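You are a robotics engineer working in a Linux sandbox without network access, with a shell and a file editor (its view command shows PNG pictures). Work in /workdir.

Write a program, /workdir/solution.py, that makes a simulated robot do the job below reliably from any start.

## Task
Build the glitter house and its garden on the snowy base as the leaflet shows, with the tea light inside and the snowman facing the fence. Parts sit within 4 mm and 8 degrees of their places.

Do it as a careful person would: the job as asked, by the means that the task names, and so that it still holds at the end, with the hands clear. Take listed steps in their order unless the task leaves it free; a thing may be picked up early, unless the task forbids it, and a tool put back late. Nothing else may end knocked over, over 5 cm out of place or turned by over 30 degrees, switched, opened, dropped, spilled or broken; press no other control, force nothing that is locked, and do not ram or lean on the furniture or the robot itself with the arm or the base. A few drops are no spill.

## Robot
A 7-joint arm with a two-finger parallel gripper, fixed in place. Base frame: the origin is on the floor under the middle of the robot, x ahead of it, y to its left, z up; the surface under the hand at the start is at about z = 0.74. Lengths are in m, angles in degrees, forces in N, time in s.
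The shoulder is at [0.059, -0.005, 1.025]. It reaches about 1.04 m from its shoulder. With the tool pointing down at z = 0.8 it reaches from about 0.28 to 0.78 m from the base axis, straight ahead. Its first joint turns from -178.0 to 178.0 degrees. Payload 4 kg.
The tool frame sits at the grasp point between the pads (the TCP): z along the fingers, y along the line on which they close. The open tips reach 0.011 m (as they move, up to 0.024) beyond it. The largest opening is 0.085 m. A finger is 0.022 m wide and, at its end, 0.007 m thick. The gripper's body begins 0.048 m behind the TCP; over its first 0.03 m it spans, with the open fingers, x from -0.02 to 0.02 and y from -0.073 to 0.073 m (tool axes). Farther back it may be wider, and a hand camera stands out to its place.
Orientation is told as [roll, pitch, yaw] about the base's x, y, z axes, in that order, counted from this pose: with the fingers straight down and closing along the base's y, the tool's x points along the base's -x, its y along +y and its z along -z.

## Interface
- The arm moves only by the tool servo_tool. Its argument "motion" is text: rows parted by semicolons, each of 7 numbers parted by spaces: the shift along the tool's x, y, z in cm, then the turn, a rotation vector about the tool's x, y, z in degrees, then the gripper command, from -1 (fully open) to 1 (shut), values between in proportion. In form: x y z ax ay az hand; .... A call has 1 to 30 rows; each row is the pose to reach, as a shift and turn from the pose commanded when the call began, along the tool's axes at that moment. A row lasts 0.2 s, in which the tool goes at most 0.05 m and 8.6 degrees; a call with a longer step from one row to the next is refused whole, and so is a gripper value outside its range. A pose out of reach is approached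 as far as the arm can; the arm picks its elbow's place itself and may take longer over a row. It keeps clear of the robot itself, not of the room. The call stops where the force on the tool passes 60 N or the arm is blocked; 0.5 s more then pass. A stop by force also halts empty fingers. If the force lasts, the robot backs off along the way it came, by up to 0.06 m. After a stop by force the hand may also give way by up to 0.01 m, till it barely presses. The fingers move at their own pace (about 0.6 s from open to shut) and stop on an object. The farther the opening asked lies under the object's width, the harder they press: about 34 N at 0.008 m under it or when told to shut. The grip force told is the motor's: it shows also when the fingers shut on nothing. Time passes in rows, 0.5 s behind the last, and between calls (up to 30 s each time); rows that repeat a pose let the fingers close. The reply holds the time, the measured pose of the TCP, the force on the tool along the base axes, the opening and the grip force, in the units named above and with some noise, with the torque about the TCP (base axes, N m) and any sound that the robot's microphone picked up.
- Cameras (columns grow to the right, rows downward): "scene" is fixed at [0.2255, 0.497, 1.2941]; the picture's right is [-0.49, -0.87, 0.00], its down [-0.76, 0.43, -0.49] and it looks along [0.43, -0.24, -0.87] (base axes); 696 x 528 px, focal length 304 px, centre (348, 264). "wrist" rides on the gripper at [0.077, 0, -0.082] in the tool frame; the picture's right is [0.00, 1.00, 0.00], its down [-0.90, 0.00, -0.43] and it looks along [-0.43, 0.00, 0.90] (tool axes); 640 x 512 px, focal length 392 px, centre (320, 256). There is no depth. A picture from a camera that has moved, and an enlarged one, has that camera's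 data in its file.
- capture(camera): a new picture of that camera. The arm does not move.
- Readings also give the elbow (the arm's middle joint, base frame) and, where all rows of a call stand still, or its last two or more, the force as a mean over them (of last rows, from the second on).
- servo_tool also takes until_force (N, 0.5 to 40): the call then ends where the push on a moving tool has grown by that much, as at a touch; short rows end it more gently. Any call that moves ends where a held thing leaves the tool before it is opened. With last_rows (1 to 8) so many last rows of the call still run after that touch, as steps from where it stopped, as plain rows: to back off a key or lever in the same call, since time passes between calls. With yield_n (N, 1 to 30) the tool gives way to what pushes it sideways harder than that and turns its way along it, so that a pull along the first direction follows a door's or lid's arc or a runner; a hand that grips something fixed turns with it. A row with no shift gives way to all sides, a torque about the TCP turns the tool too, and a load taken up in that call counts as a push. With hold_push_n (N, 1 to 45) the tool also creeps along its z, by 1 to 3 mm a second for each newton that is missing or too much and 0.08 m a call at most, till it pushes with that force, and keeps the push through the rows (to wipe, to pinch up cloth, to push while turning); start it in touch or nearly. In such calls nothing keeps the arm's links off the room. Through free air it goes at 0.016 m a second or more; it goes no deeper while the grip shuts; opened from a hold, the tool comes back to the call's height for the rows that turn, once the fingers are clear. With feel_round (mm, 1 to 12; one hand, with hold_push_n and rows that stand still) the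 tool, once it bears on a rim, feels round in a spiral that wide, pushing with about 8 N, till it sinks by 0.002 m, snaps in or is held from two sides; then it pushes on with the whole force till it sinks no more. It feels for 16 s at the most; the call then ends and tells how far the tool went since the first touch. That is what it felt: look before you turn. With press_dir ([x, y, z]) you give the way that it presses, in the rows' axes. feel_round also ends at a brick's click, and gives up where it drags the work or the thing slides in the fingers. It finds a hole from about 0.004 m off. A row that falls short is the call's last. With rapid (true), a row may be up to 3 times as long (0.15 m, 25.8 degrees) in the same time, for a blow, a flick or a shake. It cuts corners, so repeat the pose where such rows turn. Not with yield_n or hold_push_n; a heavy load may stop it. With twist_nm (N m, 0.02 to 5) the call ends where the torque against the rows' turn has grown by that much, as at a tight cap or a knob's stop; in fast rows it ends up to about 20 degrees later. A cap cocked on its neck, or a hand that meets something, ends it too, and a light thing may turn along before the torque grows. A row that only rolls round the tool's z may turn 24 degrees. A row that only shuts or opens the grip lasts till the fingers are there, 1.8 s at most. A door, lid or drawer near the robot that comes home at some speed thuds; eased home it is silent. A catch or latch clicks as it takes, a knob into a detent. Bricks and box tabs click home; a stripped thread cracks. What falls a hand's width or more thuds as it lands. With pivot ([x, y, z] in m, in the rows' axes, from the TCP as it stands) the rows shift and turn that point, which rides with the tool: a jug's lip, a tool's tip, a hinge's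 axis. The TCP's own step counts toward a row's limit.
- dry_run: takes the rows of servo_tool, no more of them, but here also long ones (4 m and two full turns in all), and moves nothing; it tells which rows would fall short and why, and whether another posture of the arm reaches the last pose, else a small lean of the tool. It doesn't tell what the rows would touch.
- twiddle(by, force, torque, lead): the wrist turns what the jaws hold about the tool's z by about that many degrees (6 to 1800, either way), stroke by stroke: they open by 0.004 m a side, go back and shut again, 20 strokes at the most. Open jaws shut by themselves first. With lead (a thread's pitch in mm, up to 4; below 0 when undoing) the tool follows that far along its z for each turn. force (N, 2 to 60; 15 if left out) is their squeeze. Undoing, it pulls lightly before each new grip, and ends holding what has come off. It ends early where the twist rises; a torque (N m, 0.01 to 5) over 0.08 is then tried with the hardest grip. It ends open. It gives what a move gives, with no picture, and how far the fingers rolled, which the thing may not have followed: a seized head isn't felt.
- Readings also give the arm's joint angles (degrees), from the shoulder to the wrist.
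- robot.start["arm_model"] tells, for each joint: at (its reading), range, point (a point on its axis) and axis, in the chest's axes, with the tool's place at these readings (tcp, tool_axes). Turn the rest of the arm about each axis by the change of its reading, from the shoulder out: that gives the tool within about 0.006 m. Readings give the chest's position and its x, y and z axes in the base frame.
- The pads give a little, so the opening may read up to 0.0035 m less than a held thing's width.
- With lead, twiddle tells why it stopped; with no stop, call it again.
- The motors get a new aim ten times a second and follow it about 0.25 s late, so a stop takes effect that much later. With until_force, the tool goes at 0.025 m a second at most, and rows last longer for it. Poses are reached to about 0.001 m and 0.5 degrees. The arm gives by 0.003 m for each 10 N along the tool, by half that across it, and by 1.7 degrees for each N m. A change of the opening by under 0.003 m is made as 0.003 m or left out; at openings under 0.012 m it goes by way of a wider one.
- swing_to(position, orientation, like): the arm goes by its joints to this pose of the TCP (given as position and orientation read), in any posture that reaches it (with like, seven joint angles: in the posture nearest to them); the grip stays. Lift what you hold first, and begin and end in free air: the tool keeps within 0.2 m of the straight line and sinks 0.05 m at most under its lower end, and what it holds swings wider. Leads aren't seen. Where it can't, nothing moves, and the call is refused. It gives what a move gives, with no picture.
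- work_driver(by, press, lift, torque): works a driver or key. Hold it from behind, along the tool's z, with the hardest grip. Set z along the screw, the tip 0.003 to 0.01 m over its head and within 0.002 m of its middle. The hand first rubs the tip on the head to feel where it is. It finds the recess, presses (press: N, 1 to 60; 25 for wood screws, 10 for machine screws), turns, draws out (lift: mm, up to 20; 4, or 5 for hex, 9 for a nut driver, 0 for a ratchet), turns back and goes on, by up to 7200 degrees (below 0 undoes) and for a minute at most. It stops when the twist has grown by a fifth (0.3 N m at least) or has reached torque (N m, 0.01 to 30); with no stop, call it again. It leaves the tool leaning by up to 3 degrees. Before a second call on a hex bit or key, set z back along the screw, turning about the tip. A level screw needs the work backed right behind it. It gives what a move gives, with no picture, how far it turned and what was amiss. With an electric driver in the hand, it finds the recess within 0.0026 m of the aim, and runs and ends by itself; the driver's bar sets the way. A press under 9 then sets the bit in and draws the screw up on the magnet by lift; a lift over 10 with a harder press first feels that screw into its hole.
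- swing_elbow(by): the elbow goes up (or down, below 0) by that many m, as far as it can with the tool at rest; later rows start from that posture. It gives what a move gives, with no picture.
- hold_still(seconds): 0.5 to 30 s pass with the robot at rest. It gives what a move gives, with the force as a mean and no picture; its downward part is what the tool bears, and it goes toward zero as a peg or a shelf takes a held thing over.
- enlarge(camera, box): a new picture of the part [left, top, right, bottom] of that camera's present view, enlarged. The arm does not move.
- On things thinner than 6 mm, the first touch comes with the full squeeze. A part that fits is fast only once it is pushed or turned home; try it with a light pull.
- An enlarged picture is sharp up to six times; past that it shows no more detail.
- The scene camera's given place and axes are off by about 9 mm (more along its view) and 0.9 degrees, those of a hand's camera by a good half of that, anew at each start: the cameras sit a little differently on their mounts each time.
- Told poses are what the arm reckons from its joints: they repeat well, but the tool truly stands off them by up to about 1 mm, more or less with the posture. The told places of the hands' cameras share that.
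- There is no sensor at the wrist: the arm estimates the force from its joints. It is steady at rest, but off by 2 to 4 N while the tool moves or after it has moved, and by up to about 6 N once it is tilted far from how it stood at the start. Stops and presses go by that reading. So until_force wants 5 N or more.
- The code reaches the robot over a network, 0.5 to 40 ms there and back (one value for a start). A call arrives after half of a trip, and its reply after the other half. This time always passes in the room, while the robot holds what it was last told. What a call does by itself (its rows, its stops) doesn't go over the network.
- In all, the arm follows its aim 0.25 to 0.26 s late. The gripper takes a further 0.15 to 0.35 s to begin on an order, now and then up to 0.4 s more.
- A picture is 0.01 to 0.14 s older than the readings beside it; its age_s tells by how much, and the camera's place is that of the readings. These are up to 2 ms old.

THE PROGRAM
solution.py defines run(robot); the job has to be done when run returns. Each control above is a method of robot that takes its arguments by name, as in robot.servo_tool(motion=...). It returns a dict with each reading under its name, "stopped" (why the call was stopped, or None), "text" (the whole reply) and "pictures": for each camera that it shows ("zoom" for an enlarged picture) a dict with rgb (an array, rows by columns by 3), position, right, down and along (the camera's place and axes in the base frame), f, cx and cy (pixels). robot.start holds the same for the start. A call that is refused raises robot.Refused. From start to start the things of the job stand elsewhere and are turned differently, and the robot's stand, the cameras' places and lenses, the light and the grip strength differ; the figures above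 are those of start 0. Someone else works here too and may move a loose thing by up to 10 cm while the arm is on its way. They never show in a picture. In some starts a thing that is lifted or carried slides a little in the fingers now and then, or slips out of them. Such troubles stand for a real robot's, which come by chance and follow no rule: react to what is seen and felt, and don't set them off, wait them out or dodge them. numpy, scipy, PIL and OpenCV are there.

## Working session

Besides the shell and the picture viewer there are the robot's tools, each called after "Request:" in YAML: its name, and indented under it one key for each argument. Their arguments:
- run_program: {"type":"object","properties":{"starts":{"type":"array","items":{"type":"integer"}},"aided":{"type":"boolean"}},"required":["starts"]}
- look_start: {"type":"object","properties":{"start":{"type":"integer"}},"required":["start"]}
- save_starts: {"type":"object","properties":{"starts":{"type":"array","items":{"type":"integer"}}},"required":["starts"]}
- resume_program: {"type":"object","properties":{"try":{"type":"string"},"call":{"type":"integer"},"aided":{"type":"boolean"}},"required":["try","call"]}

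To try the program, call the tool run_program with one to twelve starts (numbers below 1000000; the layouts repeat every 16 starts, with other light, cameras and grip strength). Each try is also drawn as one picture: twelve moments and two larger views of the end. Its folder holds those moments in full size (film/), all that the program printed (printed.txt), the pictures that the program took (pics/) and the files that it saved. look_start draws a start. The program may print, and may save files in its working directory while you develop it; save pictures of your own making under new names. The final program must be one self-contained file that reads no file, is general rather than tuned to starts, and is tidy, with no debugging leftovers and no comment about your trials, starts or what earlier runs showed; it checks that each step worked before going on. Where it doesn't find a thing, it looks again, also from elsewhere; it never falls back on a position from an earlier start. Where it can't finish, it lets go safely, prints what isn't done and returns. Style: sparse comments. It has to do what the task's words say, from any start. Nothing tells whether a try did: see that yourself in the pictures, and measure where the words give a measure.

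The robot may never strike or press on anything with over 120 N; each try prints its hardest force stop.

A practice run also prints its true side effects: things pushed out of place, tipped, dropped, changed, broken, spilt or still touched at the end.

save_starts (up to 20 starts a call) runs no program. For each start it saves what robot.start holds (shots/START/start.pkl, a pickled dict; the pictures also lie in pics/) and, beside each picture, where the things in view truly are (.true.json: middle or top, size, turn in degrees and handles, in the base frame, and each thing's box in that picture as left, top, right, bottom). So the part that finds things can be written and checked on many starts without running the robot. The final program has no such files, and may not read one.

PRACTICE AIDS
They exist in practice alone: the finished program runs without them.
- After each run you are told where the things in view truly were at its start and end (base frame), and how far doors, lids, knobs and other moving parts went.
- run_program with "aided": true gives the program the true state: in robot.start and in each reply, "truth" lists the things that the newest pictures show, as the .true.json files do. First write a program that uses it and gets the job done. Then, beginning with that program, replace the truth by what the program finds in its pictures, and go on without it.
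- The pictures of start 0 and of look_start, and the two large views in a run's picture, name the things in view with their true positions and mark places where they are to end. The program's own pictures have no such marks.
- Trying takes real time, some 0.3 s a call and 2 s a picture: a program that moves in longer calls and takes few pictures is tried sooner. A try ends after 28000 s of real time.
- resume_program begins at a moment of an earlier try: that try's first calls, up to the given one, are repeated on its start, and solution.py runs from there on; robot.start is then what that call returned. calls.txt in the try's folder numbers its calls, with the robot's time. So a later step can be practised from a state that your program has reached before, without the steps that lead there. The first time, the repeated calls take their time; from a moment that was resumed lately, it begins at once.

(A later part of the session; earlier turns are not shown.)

```bash
cd /workdir && cat src/b_arm.py; cat dev/hook.py; cat dev/brief.sh dev/score.py
```

```text
# ---------------------------------------------------------------- the arm and its hand

FINGERS_DOWN = np.diag([-1.0, 1.0, -1.0])
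WIDEST = 85 * MM
CAMERA_AT = np.array([0.077, 0, -0.082])
CAMERA_ALONG = unit(np.array([-0.43, 0, 0.90]))


def tip_reach(opening):
    """How far the finger tips stand out beyond the TCP."""
    return (np.sqrt(57.15 ** 2 - (opening / MM / 2 - 5.2) ** 2) - 32.8) * MM


def hand_boxes(opening):
    """The +y half of the hand as boxes (centres, half sizes) in the tool frame; the pad is first."""
    y, tip = opening / MM / 2, tip_reach(opening) / MM
    boxes = [((0, y + 3.5, tip - 19), (11, 3.5, 19)), ((0, y + 10, tip - 25), (11, 4, 19)),
             ((0, y + 17, tip - 52), (15, 17, 7)), ((0, 0, -78), (15, 44, 28)), ((0, 0, -200), (38, 38, 96)),
             ((-43, 0, -107), (14, 19, 22)), ((82, 0, -104), (19, 15, 19)), ((40, 0, -160), (41, 46, 24))]
    knuckle = np.array([57 + y / 6, -68 - y * 0.58])
    for start, end, half_x in (((y + 26, tip - 54), knuckle, 14), ((y + 7, tip - 45), (12.7, -81), 19.5)):
        boxes += [((0, *at), (half_x, 7.5, 7.5)) for at in np.linspace(start, end, 5)[1:]]
    return np.array(boxes, float).transpose(1, 0, 2) * MM


def hand_shape(opening, margin=1.2):
    """The part of the hand that its camera can see."""
    pieces = [box('black', *[(c - h - margin, c + h + margin) for c, h in zip(centre * (1, side, 1), half)])
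              for centre, half in zip(*hand_boxes(opening) / MM) if centre[2] > -76 for side in (-1, 1)]
    return Shape(pieces, spacing=1000)


@cache
def hand_cloud(millimetres):
    """Points on the hand's surface at this opening."""
    points = []
    for centre, half in zip(*hand_boxes(millimetres * MM)):
        counts = (2 * half / (3 * MM if centre[2] > -0.03 else 6 * MM)).astype(int) + 2
        cube = np.stack(np.meshgrid(*[np.linspace(-1, 1, n) for n in counts]), -1).reshape(-1, 3)
        points.append(centre + half * cube[abs(cube).max(1) == 1])
    points = np.vstack(points)
    return np.vstack([points[points[:, 1] >= 0] * (1, side, 1) for side in (-1, 1)])


class Hold:
    """One way to hold a shape; `tool` is the tool's pose in the shape's frame."""

    def __init__(self, grip, side, tilt, beyond):
        y, z = grip.axis * side, inward(grip.axis, tilt)
        self.tool = pose(grip.centre - z * (tip_reach(grip.width) - beyond), np.c_[np.cross(y, z), y, z])
        self.grip, self.opening = grip, min(grip.width + (11 if grip.cost < 5 else 8) * MM, WIDEST)
        self.cost = grip.cost + min((grip.beyond[0] - beyond) / (5 * MM), 2)

    def fits(self, shape):
        """Whether the pads alone touch the shape."""
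        points = apply(inverse(self.tool), shape.cloud)
        points[:, 1] = abs(points[:, 1])
        centres, halves = hand_boxes(self.grip.width)
        gaps = (abs(points[:, None] - centres) - halves).max(2).min(0)
        return (shape.soft or gaps[0] > -0.6 * MM) and gaps[1:].min() > 2 * MM

    def room(self, tool):
        """Points on the open hand, and on the finger tips once shut, which may brush the table."""
        y, z = self.grip.width / 2 + 3 * MM, tip_reach(self.grip.width)
        tips = np.array([(x, side * y, z) for x in (-11 * MM, 0, 11 * MM) for side in (-1, 1)])
        return np.vstack([apply(tool, hand_cloud(round(self.opening / MM))), apply(tool, tips) + 1.2 * MM * Z])


@cache
def holds(shape):
    ways = [Hold(grip, side, tilt, beyond) for grip in shape.grips for side in (1, -1)
            for tilt in grip.tilts for beyond in grip.beyond]
    return [hold for hold in ways if hold.fits(shape)]


def way_out(tool):
    """The steepest way up that runs along the pads."""
    return unit(Z - tool[:3, 1] * tool[2, 1])


def tool_pose(place, yaw, pitch=0.0):
    return pose(place, turn(Z, yaw) @ turn(Y, pitch) @ FINGERS_DOWN)


def view_pose(target, yaw, pitch, distance):
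    """The tool pose from which the hand camera looks at `target`."""
    rot = tool_pose(target, yaw, pitch)[:3, :3]
    return pose(target - rot @ (CAMERA_AT + CAMERA_ALONG * distance), rot)


def lean_and_yaw(tool):
    """Splits a tool orientation into a turn about the vertical, followed by a lean."""
    lean = unit(np.cross(-Z, tool[:3, 2])) * angle(-Z, tool[:3, 2])
    return lean, yaw_of(turn(lean, -1) @ tool[:3, :3] @ FINGERS_DOWN)


class Arm:
    def __init__(self, robot):
        self.robot = robot
        model = robot.start['arm_model']
        joints = np.array(model['point'])
        self.shoulder = robot.start['chest position'] + np.r_[joints[0, :2], joints[1, 2]]
        self.upper_arm, self.forearm = norm(joints[3] - joints[1]), norm(joints[5] - joints[3])
        self.hand_length = norm(model['tcp'] - joints[5])
        self.asked = WIDEST
        self.note(robot.start)

    def note(self, reply):
        self.reply = reply
        rot = Rotation.from_euler('xyz', reply['orientation'], degrees=True).as_matrix()
        self.pose = pose(reply['position'], rot @ FINGERS_DOWN)
        self.opening, self.squeeze = reply['opening'], reply['finger_force']
        return reply

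    def bearing(self, place):
        return np.degrees(np.arctan2(place[1] - self.shoulder[1], place[0] - self.shoulder[0]))

    def wrist(self, tool):
        return tool[:3, 3] - self.hand_length * tool[:3, 2]

    def slack(self, tool):
        """How much farther the arm could stretch."""
        return self.upper_arm + self.forearm - norm(self.wrist(tool) - self.shoulder)

    def posture(self, tool):
        """With the elbow up: the forearm's roll, the wrist's bend and the hand's winding (-360 to 0 is allowed)."""
        reach = self.wrist(tool) - self.shoulder
        across, length = unit(np.array([-reach[1], reach[0], 0])), norm(reach)
        cosine = (self.forearm ** 2 + length ** 2 - self.upper_arm ** 2) / (2 * self.forearm * length)
        forearm = turn(across, np.degrees(np.arccos(np.clip(cosine, -1, 1)))) @ reach
        hinge = np.cross(forearm, tool[:3, 2])
        sign = 1 if hinge @ across > 0 else -1
        winding = np.degrees(np.arctan2(-sign * hinge @ tool[:3, 0], sign * hinge @ tool[:3, 1]))
        return angle(sign * hinge, across), sign * angle(forearm, tool[:3, 2]), winding % 360 - 360

    def winding(self, tool):
        return self.posture(tool)[2]

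    def within_reach(self, tool, slack=0.012):
        """The same pose, leaned outward as far as the reach and the wrist's bend demand."""
        axis = turn(Z, self.bearing(tool[:3, 3])) @ -Y
        for degrees in range(0, 60, 2):
            leaned = pose(tool[:3, 3], turn(axis, degrees) @ tool[:3, :3])
            if self.slack(leaned) >= slack and self.posture(leaned)[1] < 110:
                break
        return leaned

    @staticmethod
    def line(start, goal, step, extra_turn=0):
        """Evenly spaced poses from start to goal."""
        (lean0, yaw0), (lean1, yaw1) = lean_and_yaw(start), lean_and_yaw(goal)
        shift, by = goal[:3, 3] - start[:3, 3], wrap(yaw1 - yaw0) + extra_turn
        count = int(max(norm(shift) / step, (abs(by) + norm(lean1 - lean0)) / 7.5)) + 1
        return [pose(start[:3, 3] + shift * s,
                     turn(lean0 + (lean1 - lean0) * s, 1) @ turn(Z, yaw0 + by * s) @ FINGERS_DOWN)
                for s in np.arange(1, count + 1) / count]

    def line_to(self, goal, step):
        """A line from here that turns the hand round the way that the last joint allows."""
        swing = wrap(self.bearing(self.wrist(goal)) - self.bearing(self.wrist(self.pose)))
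        by = wrap(lean_and_yaw(goal)[1] - lean_and_yaw(self.pose)[1]) - swing
        by += wrap(self.winding(goal) - self.winding(self.pose) - by)
        extra = min((0, -360, 360), key=lambda extra: max(abs(self.reply['joint angles'][6] + by + extra), 188))
        return self.line(self.pose, goal, step, extra)

    def rows(self, poses):
        hand = np.clip(1 - 2 * self.asked / WIDEST, -1, 1)
        steps = [inverse(self.pose) @ p for p in poses]
        return '; '.join(' '.join(f'{v:.4f}' for v in (*s[:3, 3] * 100, *rotvec(s[:3, :3]), hand)) for s in steps)

    def follow(self, poses, **options):
        """Goes through the poses; returns why it was stopped, or None."""
        while poses:
            path = self.dense([self.pose] + poses)
            batch, poses = path[:20], path[20:]
            rest = [] if poses or options else [batch[-1]]
            stopped = self.note(self.robot.servo_tool(motion=self.rows(batch + rest), **options))['stopped']
            if stopped:
                return stopped
        return None

    @staticmethod
    def dense(poses):
        out = []
        for a, b in zip(poses, poses[1:]):
            distance, degrees = gap(a, b)
            count = int(max(distance / 0.048, degrees / 8.4)) + 1
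            by = rotvec(a[:3, :3].T @ b[:3, :3])
            out += [pose(a[:3, 3] + (b[:3, 3] - a[:3, 3]) * s, a[:3, :3] @ turn(by, s))
                    for s in np.arange(1, count + 1) / count]
        return out

    def fingers(self, opening):
        self.asked = min(opening, WIDEST)
        self.note(self.robot.servo_tool(motion=self.rows([self.pose] * 4)))

    @property
    def holding(self):
        return self.opening > self.asked + MM

    def raise_elbow(self):
        """Brings the elbow back up if it has wandered to the side."""
        reach = unit(self.wrist(self.pose) - self.shoulder)
        if abs((self.reply['elbow'] - self.shoulder) @ unit(np.cross(reach, Z))) > 0.1:
            self.note(self.robot.swing_elbow(by=0.3))

    @property
    def twisted(self):
        """Whether the wrist has turned over."""
        joints = self.reply['joint angles']
        return abs(joints[4]) > 110

    def swing(self, goal):
        """Goes to a pose in free air by the joints, into the elbow-up posture."""
        orientation = Rotation.from_matrix(goal[:3, :3] @ FINGERS_DOWN).as_euler('xyz', degrees=True)
        like = [self.bearing(goal[:3, 3]), 30, 0, 80, 0, 70, self.winding(goal) + 180]
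        self.note(self.robot.swing_to(position=goal[:3, 3].tolist(), orientation=orientation.tolist(),
                                      like=[float(v) for v in like]))


# ======== development overlay (not part of the final program)
import time as _time, pickle as _pickle, traceback as _tb
_NAMES={'battery tea light':'tea light','picket fence':'fence','snowman figure':'snowman','model lamp post':'lamp post','tiny present':'present','red roof':'roof','snowy base':'base','wall stand':'rack'}
_LOG=open('dev.txt','w'); _VIEWS=[]; _CALLS=[]; _B=[]; _FINDS=[]
_DROP={'names':(),'seed':0,'at':None,'done':set(),'span':(0.5,11),'go_on':False}
def _p(*a): print(*a,file=_LOG,flush=True)
def _f(v,n=1): return '['+' '.join(f'{x:.{n}f}' for x in np.ravel(v))+']'
class _Robot:
    def __init__(s,r): s.r=r; s.start=r.start; s.Refused=r.Refused; s.n=0; s.truth=r.start.get('truth',[]); s.t=0
    def call(s,k,**a):
        s.n+=1; o=getattr(s.r,k)(**a); s.truth=o.get('truth',s.truth); s.t=o.get('time',s.t)
        _CALLS.append((s.n,k,{x:o.get(x) for x in ('time','position','orientation','contact_force','opening','finger_force','joint angles','elbow','stopped')},o.get('truth'),o['text'][:300] if k=='swing_elbow' else ''))
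        if o.get('stopped'): _p(f'      #{s.n} {"touch" if "as much as" in o["stopped"] else "STOP "+o["stopped"][:70]} F',_f(o.get('contact_force',0)))
        return o
    def __getattr__(s,k):
        def g(**a):
            b=_B[0]
            if k=='servo_tool' and b.load is not None and _DROP['at'] is not None:
                rows=[r.split() for r in a['motion'].split(';')]; j=int(_DROP['at']/.2); _DROP['at']-=.2*len(rows)
                if j<len(rows):
                    _DROP['at']=None; _DROP['done'].add(b.load); h=rows[0][6]; rows=rows[:j+3]
                    for r in rows[j:]: r[6]='%.3f'%max(float(h)-2*.014/.085,-1)
                    s.call(k,motion='; '.join(' '.join(r) for r in rows+rows[-1:]*2))
                    o=s.call(k,motion='; '.join(['0 0 0 0 0 0 '+h]*4)); _p(f'   DROP #{s.n} at',_f(apply(inverse(b.bench.base.pose),np.array(o['position']))*1000,0)); return dict(o,stopped='left the tool')
            return s.call(k,**a)
        return g
def _err(b,t):
    c=[u for u in b.robot.truth if _NAMES.get(u['name'],u['name'])==t.name]
    if not c or t.local is None: return '-'
    m=apply(t.pose,t.shape.middle*(0,0,1)); u=min(c,key=lambda u:norm(u['centre']-m))
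    k=360/t.shape.folds
    return _f((m-u['centre'])*1000)+f" yaw {0 if k==15 or t.tilt>30 else (yaw_of(t.pose)-u['yaw']+k/2)%k-k/2:.1f} tilt {t.tilt:.1f}/{u.get('tilt')}"
def _wrap(cls,name,after):
    f=getattr(cls,name)
    def g(self,*a,**k):
        t=_time.process_time()
        try: o=f(self,*a,**k)
        except Setback as e: _p(f'   !{name}: {e}'); raise
        except Exception as e: _p('   !!',_tb.format_exc()[-400:]); raise
        after(self,o,_time.process_time()-t,*a); return o
    setattr(cls,name,g)
def _look(s,o,t): _VIEWS.append((s.robot.n,o.hand[0].pose,s.arm.opening,[(x.name,x.pose) for x in s.bench.things()] if s.bench else [],s.robot.truth,s.load and (s.load.name,s.load.local))); o.n=s.robot.n
_wrap(Builder,'look',_look)
_wrap(Builder,'survey',lambda s,o,t:_p(f'survey #{s.robot.n} {t:.0f}s mount',_f(s.camera.mount[:3,3]*1000),'lost',[p.name for p in s.bench.lost],'leaflet',s.bench.leaflet is not None,_err(s,s.bench.base)))
_wrap(Builder,'approach',lambda s,o,t,part,*a:_p(f'{part.name} #{s.robot.n} t={s.robot.t:.0f} q {_Q[0]:.2f}',o and f'lean {angle((part.pose@o[0].tool)[:3,2],-Z):.0f} {"RESCUE"+_f(o[0].grip.centre*1000,0) if o[0].grip.cost>=5 else ""} to {"seat" if o[1][0] in s.bench.seats[part] else "stand" if o[1][0].pose[2,2]>.9 else "bed"}',_err(s,part)))
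def _closed(s,o,t,part,h):
    _p(f'   close {o} q {_Q[0]:.2f} {s.arm.asked*1000:.1f}/{s.arm.opening*1000:.1f}/{h.grip.width*1000:.1f} {s.arm.squeeze}N',_err(s,part))
    _DROP['at']=_DROP['rng'].uniform(*_DROP['span']) if part.name in _DROP['names'] and part not in _DROP['done'] else None
_wrap(Builder,'close_on',_closed)
_wrap(Builder,'recheck_base',lambda s,o,t,*a:o or _p(f'   base? #{s.robot.n}',_err(s,s.bench.base)))
_wrap(Builder,'check',lambda s,o,t,part,*a:_p(f'   sits {s.bench.seated(part)} q {_Q[0]:.2f}',_err(s,part)))
_wrap(Builder,'search',lambda s,o,t,part,*a:_p(f'   search #{s.robot.n} cpu {t:.0f} q {o:.2f} at',_f(apply(inverse(s.bench.base.pose),part.middle)*1000,0),_err(s,part)))
_wrap(Builder,'put_in',lambda s,o,t,*a:_p(f'   in #{s.robot.n} lean {angle(s.arm.pose[:3,2],-Z):.0f} off %.1f %.1f'%tuple(np.multiply(s.load.off(o.pose),(1000,1)))))
_wrap(Builder,'move',lambda *a:0); _wrap(Builder,'put_down',lambda *a:0); _wrap(Builder,'inspect',lambda s,*a:_p(f'inspected #{s.robot.n}'))
_Q=[0]
for _n in ('wiggle','feel_round'): _wrap(Builder,_n,lambda s,o,t,_n=_n:_p(f'   {_n} #{s.robot.n}'))
_wrap(Builder,'refind',lambda s,o,t,h:_p(f'   refound {h.name} #{s.robot.n}',_err(s,h)))
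_wrap(Bench,'match',lambda s,o,t,*a:_Q.__setitem__(0,o))
_wrap(Bench,'confirm',lambda s,o,t,th,*a:o or _p(f'   confirm fails {th.name} #{_B[0].robot.n} {_Q[0]:.2f}'))
_wrap(Bench,'amiss',lambda s,o,t,*a:o and _p('   amiss',[p.name for p in o]))
_wrap(Bench,'find',lambda s,o,t,part,views,places,*a:_B[0].robot.n>30 and (_FINDS.append((s.parts.index(part),[v.n for v in views],places.mean(0),len(places),o,part.pose if o else None)),_p(f'     find {part.name} #{views[-1].n} {t:.0f}s {o:.2f}',_err(_B[0],part) if o else '')))
_fit=fit; _S=[]
def fit(*a,**k): o=_fit(*a,**k); _S.append(o); return o
_ml=Builder.measure_load
def _measure(s,view,*a,**k):
    b=s.load.pose; _S.clear(); _ml(s,view,*a,**k); y=s.arm.pose[:3,1]; R=np.c_[unit(np.cross(y,Z)),y,Z]
    _p(f'   load #{s.robot.n} s {_S[0]:.2f}/{max(_S):.2f} moved',_f((s.load.pose[:3,3]-b[:3,3])@R*1000),_f(rotvec(s.load.pose[:3,:3]@b[:3,:3].T)@R),'err',_err(s,s.load))
Builder.measure_load=_measure
_undone=Builder.undone; _SKIP=[]; _build=Builder.build; _survey=Builder.survey
def _go_on(s):
    while True:
        try: return _build(s)
        except Setback as e:
            if not _DROP['go_on'] or s.bench is None or not s.undone(): raise
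            _p('GIVE UP',e); _SKIP.append(s.undone()[0]); Builder.survey=lambda s:0
            if s.bench.parts.index(_SKIP[-1])<5: _SKIP.append(s.bench.parts[5])
Builder.undone=lambda s:[p for p in _undone(s) if p not in _SKIP]
Builder.build=_go_on
_run=run
def run(robot):
    r=_Robot(robot); t=_time.time(); i=Builder.__init__; _DROP['rng']=np.random.default_rng(_DROP['seed']+int(abs(robot.start['position'][0])*1e4))
    def init(s,x): i(s,x); _B.append(s)
    Builder.__init__=init
    try: _run(r)
    finally:
        _p(f'end #{r.n} sim {r.t:.0f}s real {_time.time()-t:.0f}s cpu {_time.process_time():.0f}s')
        b=_B[0]; _pickle.dump((_VIEWS,b.camera.mount,b.camera.gain),open('views.pkl','wb')); _pickle.dump(_CALLS,open('calls.pkl','wb')); _pickle.dump(_FINDS,open('finds.pkl','wb'))
_wrap(Builder,'sound',lambda s,o,t,*a:_p(f'   sounded #{s.robot.n}',_err(s,s.load)))
_do=Builder.draw_out
def _draw(s):
    p=s.arm.pose; _do(s)
    if s.arm.pose is not p: _p(f'   drew out #{s.robot.n}',_f((s.arm.pose-p)[:3,3]*1000,0))
Builder.draw_out=_draw
#!/bin/sh
# brief.sh run-prefix: only the unusual lines of each run
for d in /workdir/runs/$1*/; do b=$(basename $d); echo "== $b"; /workdir/dev/show.sh $b 1 2000 | awk '/^[a-z]/{h=$0; if($0~/^(survey|end|GIVE)/||$0!~/to seat|^inspected/||$4<0.5&&$4>0||$5<0.5&&$5>0)print; next} /^   in #/{if($(NF-1)>2.5||$NF>2.5)print substr(h,1,12),$0; next} {print substr(h,1,12),$0}' | head -n ${2:-30}; done
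"""stdin: lines 'START name x y z turn; ...' in a compact form (first entry = base)."""
import sys, numpy as np
S={'fence':([(-72,-58),(22,-58)],765,180),'door':([(-25,-2)],792,360),'win':([(-25,58)],792,180),'wall':([(-55.5,28),(5.5,28)],774,90),
   'green':([(56,48)],791,0),'gold':([(88,8)],783,0),'blue':([(-92,46)],776,0),'snow':([(40,-18)],776,360),'lamp':([(-88,-16)],781,0),
   'pres':([(86,-50)],760,90),'roof':([(-25,28)],830,180),'tea':([(-25,28)],767,0)}
for line in sys.stdin:
    if not line.strip(): continue
    s,rest=line.split(None,1); items=[i.split() for i in rest.split(';')]
    bx,by,bt=map(float,items[0]); c,sn=np.cos(np.radians(bt)),np.sin(np.radians(bt)); out=[]
    for n,x,y,z,*t in items[1:]:
        dx,dy=float(x)-bx,float(y)-by; p=np.array([c*dx+sn*dy,-sn*dx+c*dy]); seats,zz,f=S[n]
        d=min(np.hypot(*(p-q)) for q in np.array(seats)); a=((float(t[0])-bt+f/2)%f-f/2) if f else 0
        out.append((np.hypot(d,float(z)-zz),abs(a),n))
    w=max(out); wa=max(out,key=lambda o:o[1])
    print(s,len(out),'parts; worst %.1f mm (%s), %.0f deg (%s)'%(w[0],w[2],wa[1],wa[2]))
```

Request:
run_program:
  starts: [253,254,255,256,259,261]
  aided: true

```text
start 253: the program ran to its end; ended at 685 s after 375 calls; force stops 0; side effects: none; picture: runs/029_start253/film.png
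truly, at the start (base frame, m): snowy base middle [0.418, 0.423, 0.749], turned -47.0 degrees; picket fence middle [0.158, 0.476, 0.765], turned -47.0 degrees; picket fence middle [0.192, 0.507, 0.765], turned -47.0 degrees; low wall middle [0.225, 0.539, 0.774], turned -47.0 degrees; low wall middle [0.259, 0.57, 0.774], turned -47.0 degrees; door gable middle [0.292, 0.602, 0.792], turned -47.0 degrees; window gable middle [0.326, 0.633, 0.792], turned -47.0 degrees; battery tea light middle [0.518, 0.196, 0.76], turned -73.0 degrees; green tree middle [0.54, 0.087, 0.785], turned 2.0 degrees; gold tree middle [0.325, 0.339, 0.777], turned -97.0 degrees; blue tree middle [0.606, 0.215, 0.77], turned 85.0 degrees; snowman figure middle [0.715, 0.257, 0.77], turned -67.0 degrees; model lamp post middle [0.774, 0.34, 0.775], turned 147.0 degrees; tiny present middle [0.502, 0.284, 0.754], turned 26.0 degrees; red roof middle [0.58, 0.328, 0.774], turned -47.0 degrees; white snowman panel middle [0.674, -0.004, 0.793], turned -45.0 degrees
truly, at the end (base frame, m): snowy base middle [0.418, 0.423, 0.749], turned -47.0 degrees; picket fence middle [0.157, 0.475, 0.765], turned -47.0 degrees; picket fence middle [0.191, 0.506, 0.765], turned -47.0 degrees; low wall middle [0.401, 0.483, 0.774], turned 44.0 degrees; door gable middle [0.399, 0.44, 0.792], turned -46.0 degrees; green tree middle [0.491, 0.415, 0.791], turned 31.0 degrees; gold tree middle [0.484, 0.364, 0.783], turned -144.0 degrees; blue tree middle [0.388, 0.521, 0.776], turned 36.0 degrees; snowman figure middle [0.433, 0.382, 0.776], turned -47.0 degrees; model lamp post middle [0.774, 0.34, 0.775], turned 147.0 degrees; tiny present middle [0.441, 0.326, 0.76], turned 43.0 degrees; red roof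 middle [0.422, 0.461, 0.83], turned -46.0 degrees
low wall: it slipped out of the fingers
Stopped: list index out of range
Not in place: lamp post, fence, fence

start 254: the program ran to its end; ended at 768 s after 435 calls; force stops 0; side effects: none; picture: runs/029_start254/film.png
truly, at the start (base frame, m): snowy base middle [0.414, 0.371, 0.749], turned -45.0 degrees; picket fence middle [0.179, 0.433, 0.765], turned -45.0 degrees; picket fence middle [0.211, 0.465, 0.765], turned -45.0 degrees; low wall middle [0.243, 0.498, 0.774], turned -45.0 degrees; low wall middle [0.276, 0.531, 0.774], turned -45.0 degrees; door gable middle [0.308, 0.564, 0.792], turned -45.0 degrees; window gable middle [0.34, 0.597, 0.792], turned -45.0 degrees; battery tea light middle [0.479, 0.082, 0.76], turned 6.0 degrees; green tree middle [0.59, 0.334, 0.785], turned -98.0 degrees; gold tree middle [0.486, 0.209, 0.777], turned 27.0 degrees; blue tree middle [0.46, 0.477, 0.77], turned 127.0 degrees; snowman figure middle [0.557, 0.207, 0.77], turned 50.0 degrees; model lamp post middle [0.349, 0.267, 0.775], turned 161.0 degrees; tiny present middle [0.666, 0.138, 0.754], turned 95.0 degrees; red roof middle [0.642, 0.258, 0.774], turned -32.0 degrees; wall stand middle [0.259, 0.515, 0.749], turned -45.0 degrees
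truly, at the end (base frame, m): snowy base middle [0.414, 0.371, 0.749], turned -45.0 degrees; picket fence middle [0.388, 0.315, 0.765], turned -45.0 degrees; picket fence middle [0.322, 0.381, 0.765], turned -45.0 degrees; low wall middle [0.395, 0.43, 0.774], turned -135.0 degrees; door gable middle [0.395, 0.387, 0.792], turned -45.0 degrees; green tree middle [0.487, 0.366, 0.791], turned -83.0 degrees; gold tree middle [0.481, 0.314, 0.783], turned -18.0 degrees; blue tree middle [0.381, 0.469, 0.776], turned 37.0 degrees; snowman figure middle [0.429, 0.33, 0.776], turned -45.0 degrees; model lamp post middle [0.34, 0.423, 0.781], turned 116.0 degrees; tiny present middle [0.439, 0.275, 0.76], turned 45.0 degrees; red roof middle [0.416, 0.409, 0.83], turned -45.0 degrees; wall stand middle [0.259, 0.514, 0.749], turned -45.0 degrees; glitter house leaflet middle [0.619, 0.532, 0.873], turned -44.0 degrees
The house and its garden are built.

start 255: the program ran to its end; ended at 822 s after 451 calls; force stops 0; side effects: none; picture: runs/029_start255/film.png
truly, at the start (base frame, m): snowy base middle [0.561, 0.477, 0.749], turned -38.0 degrees; picket fence middle [0.29, 0.518, 0.765], turned -46.0 degrees; picket fence middle [0.324, 0.55, 0.765], turned -46.0 degrees; low wall middle [0.357, 0.582, 0.774], turned -46.0 degrees; low wall middle [0.39, 0.614, 0.774], turned -46.0 degrees; door gable middle [0.423, 0.646, 0.792], turned -46.0 degrees; window gable middle [0.456, 0.678, 0.792], turned -46.0 degrees; battery tea light middle [0.591, 0.276, 0.76], turned 132.0 degrees; green tree middle [0.745, 0.387, 0.785], turned -78.0 degrees; gold tree middle [0.677, 0.321, 0.777], turned 82.0 degrees; blue tree middle [0.667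, 0.242, 0.77], turned -151.0 degrees; snowman figure middle [0.479, 0.272, 0.77], turned 15.0 degrees; model lamp post middle [0.431, 0.434, 0.775], turned 118.0 degrees; tiny present middle [0.469, 0.346, 0.754], turned 153.0 degrees; red roof middle [0.628, 0.147, 0.774], turned 61.0 degrees; wall stand middle [0.373, 0.598, 0.749], turned -46.0 degrees
truly, at the end (base frame, m): snowy base middle [0.56, 0.478, 0.749], turned -38.0 degrees; picket fence middle [0.542, 0.419, 0.765], turned -39.0 degrees; picket fence middle [0.468, 0.476, 0.765], turned -38.0 degrees; low wall middle [0.534, 0.534, 0.774], turned -128.0 degrees; door gable middle [0.539, 0.492, 0.792], turned -38.0 degrees; green tree middle [0.634, 0.48, 0.791], turned -26.0 degrees; gold tree middle [0.634, 0.43, 0.783], turned 104.0 degrees; blue tree middle [0.517, 0.571, 0.776], turned -128.0 degrees; snowman figure middle [0.581, 0.439, 0.776], turned -40.0 degrees; model lamp post middle [0.481, 0.519, 0.781], turned 80.0 degrees; tiny present middle [0.597, 0.385, 0.76], turned 142.0 degrees; red roof middle [0.558, 0.516, 0.83], turned 141.0 degrees; glitter house leaflet middle [0.717, 0.633, 0.873], turned -48.0 degrees; wall stand middle [0.372, 0.598, 0.749], turned -46.0 degrees
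The house and its garden are built.

start 256: the program ran to its end; ended at 644 s after 355 calls; force stops 0; side effects: none; picture: runs/029_start256/film.png
truly, at the start (base frame, m): snowy base middle [0.491, 0.458, 0.749], turned -41.0 degrees; picket fence middle [0.192, 0.49, 0.765], turned -43.0 degrees; picket fence middle [0.223, 0.524, 0.765], turned -43.0 degrees; low wall middle [0.255, 0.557, 0.774], turned -43.0 degrees; low wall middle [0.286, 0.591, 0.774], turned -43.0 degrees; door gable middle [0.318, 0.624, 0.792], turned -43.0 degrees; window gable middle [0.349, 0.658, 0.792], turned -43.0 degrees; battery tea light middle [0.281, 0.404, 0.76], turned -148.0 degrees; green tree middle [0.489, 0.164, 0.785], turned -125.0 degrees; gold tree middle [0.663, 0.22, 0.777], turned -135.0 degrees; blue tree middle [0.357, 0.43, 0.77], turned 43.0 degrees; snowman figure middle [0.645, 0.376, 0.77], turned 165.0 degrees; model lamp post middle [0.39, 0.242, 0.775], turned -78.0 degrees; tiny present middle [0.449, 0.295, 0.754], turned 55.0 degrees; red roof middle [0.693, 0.308, 0.774], turned -54.0 degrees; wall stand middle [0.271, 0.574, 0.749], turned -43.0 degrees
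truly, at the end (base frame, m): snowy base middle [0.491, 0.458, 0.749], turned -41.0 degrees; picket fence middle [0.192, 0.491, 0.765], turned -43.0 degrees; picket fence middle [0.224, 0.524, 0.765], turned -43.0 degrees; green tree middle [0.565, 0.457, 0.791], turned -106.0 degrees; gold tree middle [0.562, 0.406, 0.783], turned -177.0 degrees; blue tree middle [0.452, 0.553, 0.776], turned 1.0 degrees; snowman figure middle [0.51, 0.418, 0.776], turned -41.0 degrees; model lamp post middle [0.39, 0.242, 0.775], turned -78.0 degrees; tiny present middle [0.523, 0.364, 0.76], turned 49.0 degrees; red roof middle [0.491, 0.496, 0.83], turned -41.0 degrees
Stopped: list index out of range
Not in place: lamp post, fence, fence

start 259: the program ran to its end; ended at 785 s after 441 calls; force stops 0; side effects: none; picture: runs/029_start259/film.png
truly, at the start (base frame, m): snowy base middle [0.518, 0.397, 0.749], turned -43.0 degrees; picket fence middle [0.277, 0.4, 0.765], turned -39.0 degrees; picket fence middle [0.306, 0.436, 0.765], turned -39.0 degrees; low wall middle [0.336, 0.471, 0.774], turned -39.0 degrees; low wall middle [0.365, 0.507, 0.774], turned -39.0 degrees; door gable middle [0.394, 0.543, 0.792], turned -39.0 degrees; window gable middle [0.423, 0.578, 0.792], turned -39.0 degrees; battery tea light middle [0.351, 0.289, 0.76], turned -79.0 degrees; green tree middle [0.574, 0.088, 0.785], turned 111.0 degrees; gold tree middle [0.579, 0.005, 0.777], turned 110.0 degrees; blue tree middle [0.518, 0.188, 0.77], turned 165.0 degrees; snowman figure middle [0.516, 0.105, 0.77], turned 144.0 degrees; model lamp post middle [0.623, 0.052, 0.775], turned -88.0 degrees; tiny present middle [0.857, 0.268, 0.754], turned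 -133.0 degrees; red roof middle [0.66, 0.242, 0.774], turned -150.0 degrees; white snowman panel middle [0.71, -0.04, 0.793], turned -45.0 degrees
truly, at the end (base frame, m): snowy base middle [0.518, 0.396, 0.749], turned -43.0 degrees; picket fence middle [0.495, 0.338, 0.765], turned -43.0 degrees; picket fence middle [0.426, 0.403, 0.765], turned -43.0 degrees; door gable middle [0.498, 0.412, 0.792], turned -43.0 degrees; green tree middle [0.592, 0.392, 0.791], turned 143.0 degrees; gold tree middle [0.588, 0.341, 0.783], turned 67.0 degrees; blue tree middle [0.483, 0.492, 0.776], turned 122.0 degrees; snowman figure middle [0.535, 0.355, 0.776], turned -41.0 degrees; model lamp post middle [0.443, 0.444, 0.781], turned -131.0 degrees; tiny present middle [0.547, 0.3, 0.76], turned 137.0 degrees; red roof middle [0.519, 0.433, 0.83], turned -44.0 degrees; glitter house leaflet middle [0.681, 0.537, 0.873], turned -42.0 degrees; wall stand middle [0.351, 0.489, 0.749], turned -39.0 degrees
The house and its garden are built.

start 261: the program did not end by itself; ended at 28547 s after 39101 calls; force stops 0; side effects: none; picture: runs/029_start261/film.png
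truly, at the start (base frame, m): snowy base middle [0.479, 0.466, 0.749], turned -44.0 degrees; picket fence middle [0.237, 0.511, 0.765], turned -49.0 degrees; picket fence middle [0.272, 0.541, 0.765], turned -49.0 degrees; low wall middle [0.306, 0.572, 0.774], turned -49.0 degrees; low wall middle [0.341, 0.602, 0.774], turned -49.0 degrees; door gable middle [0.375, 0.633, 0.792], turned -49.0 degrees; window gable middle [0.41, 0.663, 0.792], turned -49.0 degrees; battery tea light middle [0.541, 0.305, 0.76], turned 130.0 degrees; green tree middle [0.516, 0.24, 0.785], turned 63.0 degrees; gold tree middle [0.429, 0.309, 0.777], turned 31.0 degrees; blue tree middle [0.751, 0.279, 0.77], turned 170.0 degrees; snowman figure middle [0.337, 0.41, 0.77], turned 123.0 degrees; model lamp post middle [0.621, 0.274, 0.775], turned 98.0 degrees; tiny present middle [0.596, 0.088, 0.754], turned 55.0 degrees; red roof middle [0.681, 0.359, 0.774], turned 34.0 degrees; white snowman panel middle [0.71, 0.031, 0.793], turned -45.0 degrees
truly, at the end (base frame, m): snowy base middle [0.479, 0.466, 0.749], turned -44.0 degrees; picket fence middle [0.237, 0.511, 0.765], turned -49.0 degrees; picket fence middle [0.272, 0.541, 0.765], turned -49.0 degrees; low wall middle [0.306, 0.572, 0.774], turned -49.0 degrees; low wall middle [0.341, 0.602, 0.774], turned -49.0 degrees; door gable middle [0.375, 0.633, 0.792], turned -49.0 degrees; window gable middle [0.41, 0.663, 0.792], turned -49.0 degrees; battery tea light middle [0.541, 0.305, 0.76], turned 130.0 degrees; green tree middle [0.516, 0.24, 0.785], turned 63.0 degrees; gold tree middle [0.429, 0.309, 0.777], turned 31.0 degrees; blue tree middle [0.751, 0.279, 0.77], turned 170.0 degrees; snowman figure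 middle [0.337, 0.41, 0.77], turned 123.0 degrees; model lamp post middle [0.621, 0.274, 0.775], turned 98.0 degrees; tiny present middle [0.596, 0.088, 0.754], turned 55.0 degrees; red roof middle [0.681, 0.359, 0.774], turned 34.0 degrees
tea light: the arm fell short of a pose
tea light: the arm fell short of a pose
```

```bash
cd /workdir && ls runs | tail -8 && for s in 253 256; do echo == $s; grep -n -A12 '!!' runs/029_start$s/dev.txt | head -30; done; ls runs/029_start261 | head; wc -l runs/029_start261/dev.txt runs/029_start261/calls.txt; head -40 runs/029_start261/dev.txt; df -h /workdir | tail -1
```

```text
028_start252
028_start253
029_start253
029_start254
029_start255
029_start256
029_start259
029_start261
== 253
89:   !! len(places),o,part.pose if o else None)),_p(f'     find {part.name} #{views[-1].n} {t:.0f}s {o:.2f}',_err(_B[0],part) if o else '')))
90-                                                                                                                                                                                                                            ~~~~~^^^^
91-IndexError: list index out of range
92-
93:   !! len(places),o,part.pose if o else None)),_p(f'     find {part.name} #{views[-1].n} {t:.0f}s {o:.2f}',_err(_B[0],part) if o else '')))
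94-                                                                                                                                                                                                                            ~~~~~^^^^
95-IndexError: list index out of range
96-
97:   !! len(places),o,part.pose if o else None)),_p(f'     find {part.name} #{views[-1].n} {t:.0f}s {o:.2f}',_err(_B[0],part) if o else '')))
98-                                                                                                                                                                                                                            ~~~~~^^^^
99-IndexError: list index out of range
100-
101-end #375 sim 685s real 605s cpu 75s
== 256
91:   !! len(places),o,part.pose if o else None)),_p(f'     find {part.name} #{views[-1].n} {t:.0f}s {o:.2f}',_err(_B[0],part) if o else '')))
92-                                                                                                                                                                                                                            ~~~~~^^^^
93-IndexError: list index out of range
94-
95:   !! len(places),o,part.pose if o else None)),_p(f'     find {part.name} #{views[-1].n} {t:.0f}s {o:.2f}',_err(_B[0],part) if o else '')))
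96-                                                                                                                                                                                                                            ~~~~~^^^^
97-IndexError: list index out of range
98-
99:   !! len(places),o,part.pose if o else None)),_p(f'     find {part.name} #{views[-1].n} {t:.0f}s {o:.2f}',_err(_B[0],part) if o else '')))
100-                                                                                                                                                                                                                            ~~~~~^^^^
101-IndexError: list index out of range
102-
103-end #355 sim 644s real 579s cpu 70s
calls.txt
dev.txt
film
film.png
pics
printed.txt
solution.py
      6 runs/029_start261/dev.txt
  39101 runs/029_start261/calls.txt
  39107 total
BLIND lamp post
survey #43 21s mount [0.6 2.3 -1.6] lost ['lamp post'] leaflet True [0.3 -1.1 -0.7] yaw -0.2 tilt 0.0/0
   !approach: the arm fell short of a pose
   !move: the arm fell short of a pose
   !approach: the arm fell short of a pose
   !move: the arm fell short of a pose
/dev/vda        252G  7.2G   74G   9% /
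```

```bash
cd /workdir && head -70 runs/029_start261/calls.txt | cut -c1-220; echo ...; tail -5 runs/029_start261/calls.txt | cut -c1-300
```

```text
1 7.1 s swing_to
2 7.1 s capture
3 9.9 s servo_tool
4 10.0 s capture
5 11.9 s servo_tool
6 11.9 s capture
7 13.8 s servo_tool
8 13.9 s capture
9 16.0 s servo_tool
10 16.0 s capture
11 17.9 s servo_tool
12 17.9 s capture
13 25.0 s servo_tool
14 27.9 s servo_tool
15 28.0 s capture
16 32.6 s servo_tool
17 32.6 s capture
18 36.9 s servo_tool
19 36.9 s capture
20 55.7 s servo_tool
21 58.4 s servo_tool
22 58.5 s capture
23 63.1 s servo_tool
24 63.1 s capture
25 67.8 s servo_tool
26 67.9 s capture
27 72.5 s servo_tool
28 72.6 s capture
29 77.2 s servo_tool
30 77.2 s capture
31 81.3 s servo_tool
32 81.4 s capture
33 86.3 s servo_tool
34 90.8 s servo_tool
35 92.8 s servo_tool
36 94.1 s servo_tool
37 95.3 s servo_tool
38 96.6 s servo_tool
39 97.3 s servo_tool
40 98.6 s servo_tool
41 99.4 s servo_tool
42 100.7 s servo_tool
43 101.4 s servo_tool
44 104.1 s servo_tool
45 104.8 s servo_tool
46 105.5 s servo_tool
47 106.2 s servo_tool
48 107.0 s servo_tool
49 108.5 s servo_tool
50 110.1 s servo_tool
51 110.8 s servo_tool
52 111.5 s servo_tool
53 113.2 s servo_tool
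54 115.1 s servo_tool
55 115.8 s servo_tool
56 116.5 s servo_tool
57 117.3 s servo_tool
58 118.0 s servo_tool
59 118.7 s servo_tool
60 119.5 s servo_tool
61 120.2 s servo_tool
62 120.9 s servo_tool
63 121.6 s servo_tool
64 122.4 s servo_tool
65 123.1 s servo_tool
66 123.8 s servo_tool
67 124.5 s servo_tool
68 125.3 s servo_tool
69 126.0 s servo_tool
70 126.8 s servo_tool
...
39097 28544.1 s servo_tool
39098 28544.9 s servo_tool
39099 28545.6 s servo_tool
39100 28546.3 s servo_tool
39101 28547.1 s servo_tool
```

View /workdir/runs/029_start261/film.png

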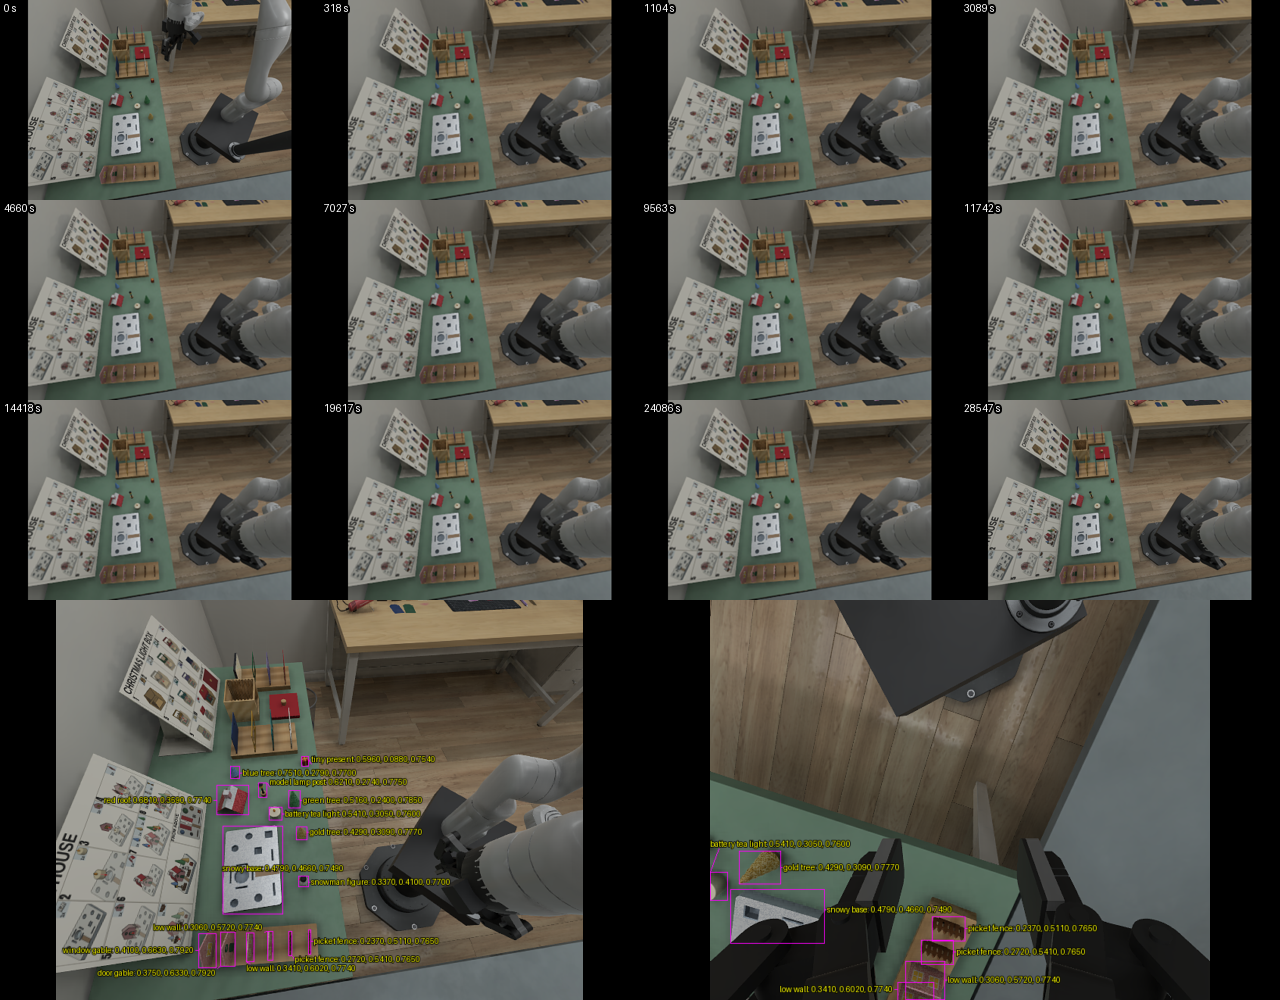

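```bash
cd /workdir && cp dev/final_1.py solution.py; grep -n "while " src/*.py; ls runs/029_start261/pics | head -50; cat dev/calls.py; for s in 253 256; do echo == $s; sed -n 1,3p runs/029_start$s/dev.txt; sed -n 72,88p runs/029_start$s/dev.txt | cut -c1-150; done; ps aux --sort=-%cpu | head -5
```

```text
src/b_arm.py:175:        while poses:
src/d_match.py:226:    while len(found) < peaks * turns and rough.max() > -np.inf:
src/g_job.py:537:        while self.undone():
000_scene.json
000_scene.png
000_wrist.json
000_wrist.png
003_wrist.json
003_wrist.png
005_wrist.json
005_wrist.png
007_wrist.json
007_wrist.png
010_wrist.json
010_wrist.png
012_wrist.json
012_wrist.png
014_wrist.json
014_wrist.png
018_wrist.json
018_wrist.png
021_wrist.json
021_wrist.png
023_wrist.json
023_wrist.png
027_wrist.json
027_wrist.png
030_wrist.json
030_wrist.png
032_wrist.json
032_wrist.png
035_wrist.json
035_wrist.png
037_wrist.json
037_wrist.png
040_wrist.json
040_wrist.png
import sys,pickle,glob,numpy as np
C=pickle.load(open(sorted(glob.glob(f"/workdir/runs/{sys.argv[1]}*/calls.pkl"),key=len)[0],'rb')); name=sys.argv[4] if len(sys.argv)>4 else '?'
for n,k,r,T,txt in C:
    if int(sys.argv[2])<=n<=int(sys.argv[3]):
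        t=[u for u in T or [] if name in u['name']]; t=min(t,key=lambda u:np.linalg.norm(np.array(u['centre'])-(r['position'] or 0))) if t else None
        print(n,k[:5],r['time'],r['position'] and (np.array(r['position'])*1000).round(1).tolist(),r['contact_force'],r['opening'] and round(r['opening']*1000,1),r['finger_force'],(r['stopped'] or '')[15:45],t and ((np.array(t['centre'])*1000).round().astype(int).tolist(),t['tilt'],t['size'][2]),txt[:100])
== 253
BLIND lamp post
survey #43 21s mount [-3.8 -0.3 -2.4] lost ['lamp post'] leaflet True [0.4 0.1 -0.6] yaw 0.5 tilt 0.0/0
tea light #47 t=113 q 0.83 lean 0  to seat [-0.5 -0.5 -0.6] yaw 0.0 tilt 0.0/0
   load #300 s 0.70/0.70 moved [0.1 -0.0 0.1] [-0.1 -0.0 -0.0] err [1.2 -1.2 -1.0] yaw 0.0 tilt 0.3/1
   in #300 lean 0 off 1.1 0.3
   sits True q 0.64 [1.2 -0.5 0.9] yaw 0.0 tilt 0.0/0
present #308 t=557 q 0.78 lean 0  to seat [-0.2 -0.6 -0.6] yaw -0.2 tilt 0.0/0
   close True q 0.73 15.0/20.0/20.0 18.4N [-0.2 -0.7 -0.6] yaw -0.2 tilt 0.0/0
   load #316 s 0.92/0.93 moved [0.1 1.2 0.2] [-0.1 -0.0 -0.2] err [0.1 -0.9 -1.1] yaw 0.1 tilt 0.3/0
   load #319 s 0.94/0.94 moved [0.0 -0.1 0.2] [-0.1 0.1 0.0] err [0.2 -1.4 -0.5] yaw -0.4 tilt 0.2/0
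   load #323 s 0.92/0.92 moved [0.0 -0.1 -0.4] [0.0 0.2 0.0] err [-0.1 -1.1 -0.8] yaw -0.2 tilt 0.3/0
   in #323 lean 0 off 0.5 0.4
   sits True q 0.75 [0.0 -0.4 0.4] yaw 0.5 tilt 0.0/0
snowman #331 t=598 q 0.73 lean 0  to seat [0.6 0.9 -0.1] yaw 1.6 tilt 0.0/0
   close True q 0.68 19.4/24.0/24.4 12.0N [0.5 1.4 -1.1] yaw 1.6 tilt 0.0/0
   load #342 s 0.81/0.81 moved [-0.0 -1.4 0.5] [-4.1 0.1 -0.6] err [-0.6 1.2 -1.7] yaw 1.7 tilt 4.0/4
   load #345 s 0.72/0.72 moved [-0.0 0.1 0.2] [-0.1 0.0 -0.4] err [-0.6 1.4 -1.0] yaw 0.9 tilt 0.1/0
   load #349 s 0.70/0.70 moved [0.0 -0.1 -0.9] [0.0 0.0 0.3] err [-0.3 0.6 -1.8] yaw 0.9 tilt 0.1/2
   in #349 lean 4 off 1.7 0.5
   sits True q 0.73 [-0.3 -0.7 0.9] yaw 0.4 tilt 0.0/0
== 256
BLIND lamp post
      #36 STOP stopped in row 3: the arm was blocked (arm near the robot's body); the F [0.5 0.0 -0.3]
      #37 STOP stopped in row 9: the arm was blocked (arm near the robot's body); the F [0.6 1.4 -0.5]
   load #277 s 0.66/0.68 moved [0.3 0.0 0.2] [-0.1 -0.1 -0.0] err [0.9 0.5 0.5] yaw 0.0 tilt 0.2/1
   load #281 s 0.59/0.59 moved [0.2 -0.0 -0.6] [0.2 -0.1 -0.0] err [0.3 0.1 -0.7] yaw 0.0 tilt 0.4/0
   in #281 lean 0 off 1.1 0.4
   sits True q 0.54 [0.3 0.3 1.3] yaw 0.0 tilt 0.0/0
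present #289 t=518 q 0.73 lean 0  to seat [0.2 0.7 -0.1] yaw 0.2 tilt 0.0/0
   close True q 0.71 15.0/20.0/20.0 20.5N [0.4 -0.1 -0.1] yaw 0.1 tilt 0.0/0
   load #297 s 0.94/0.94 moved [0.2 -0.0 0.4] [0.1 -0.1 -0.0] err [-0.5 0.3 0.3] yaw -0.2 tilt 0.3/0
   load #301 s 0.94/0.94 moved [0.1 -0.0 -0.4] [0.0 -0.1 0.0] err [0.4 0.6 -0.5] yaw -0.4 tilt 0.4/0
   load #304 s 0.93/0.93 moved [-0.0 -0.0 -0.5] [0.0 0.1 0.0] err [-0.2 0.0 -0.6] yaw -0.4 tilt 0.5/0
   in #304 lean 1 off 1.5 0.5
   sits True q 0.77 [0.2 0.1 0.9] yaw 0.1 tilt 0.0/0
snowman #312 t=557 q 0.74 lean 0  to seat [-0.1 1.2 0.3] yaw -1.9 tilt 0.0/0
   close True q 0.69 19.4/24.3/24.4 15.8N [-0.4 1.4 -0.7] yaw -1.1 tilt 0.0/0
   load #322 s 0.78/0.78 moved [0.1 0.2 -0.5] [0.0 -0.0 0.3] err [0.4 -0.7 -0.7] yaw -1.6 tilt 0.2/0
   load #325 s 0.70/0.70 moved [-0.0 0.1 0.0] [-0.1 0.1 0.1] err [0.9 -0.3 -1.2] yaw -0.9 tilt 0.1/0
   load #329 s 0.77/0.77 moved [0.1 0.1 0.1] [0.0 0.0 -0.6] err [0.2 -0.2 -1.2] yaw -1.9 tilt 0.3/0
   in #329 lean 0 off 1.7 0.9
USER       PID %CPU %MEM    VSZ   RSS TTY      STAT START   TIME COMMAND
root         1  0.3  0.3  68412 15684 ?        S<Ll Dec30   6:29 /process_api --firecracker-init --addr 0.0.0.0:2024 --max-ws-buffer-size 32768 --block-local-connections --log-vsock-port 5002 --control-vsock-port 5001 --listen-vsock-port 2024 --tcp-readiness-only --auth-required
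root        51  0.0  0.0      0     0 ?        S    Dec30   0:41 [kswapd0]
root     12493  0.0  0.0      0     0 ?        I    07:24   0:04 [kworker/1:1-cgroup_free]
```

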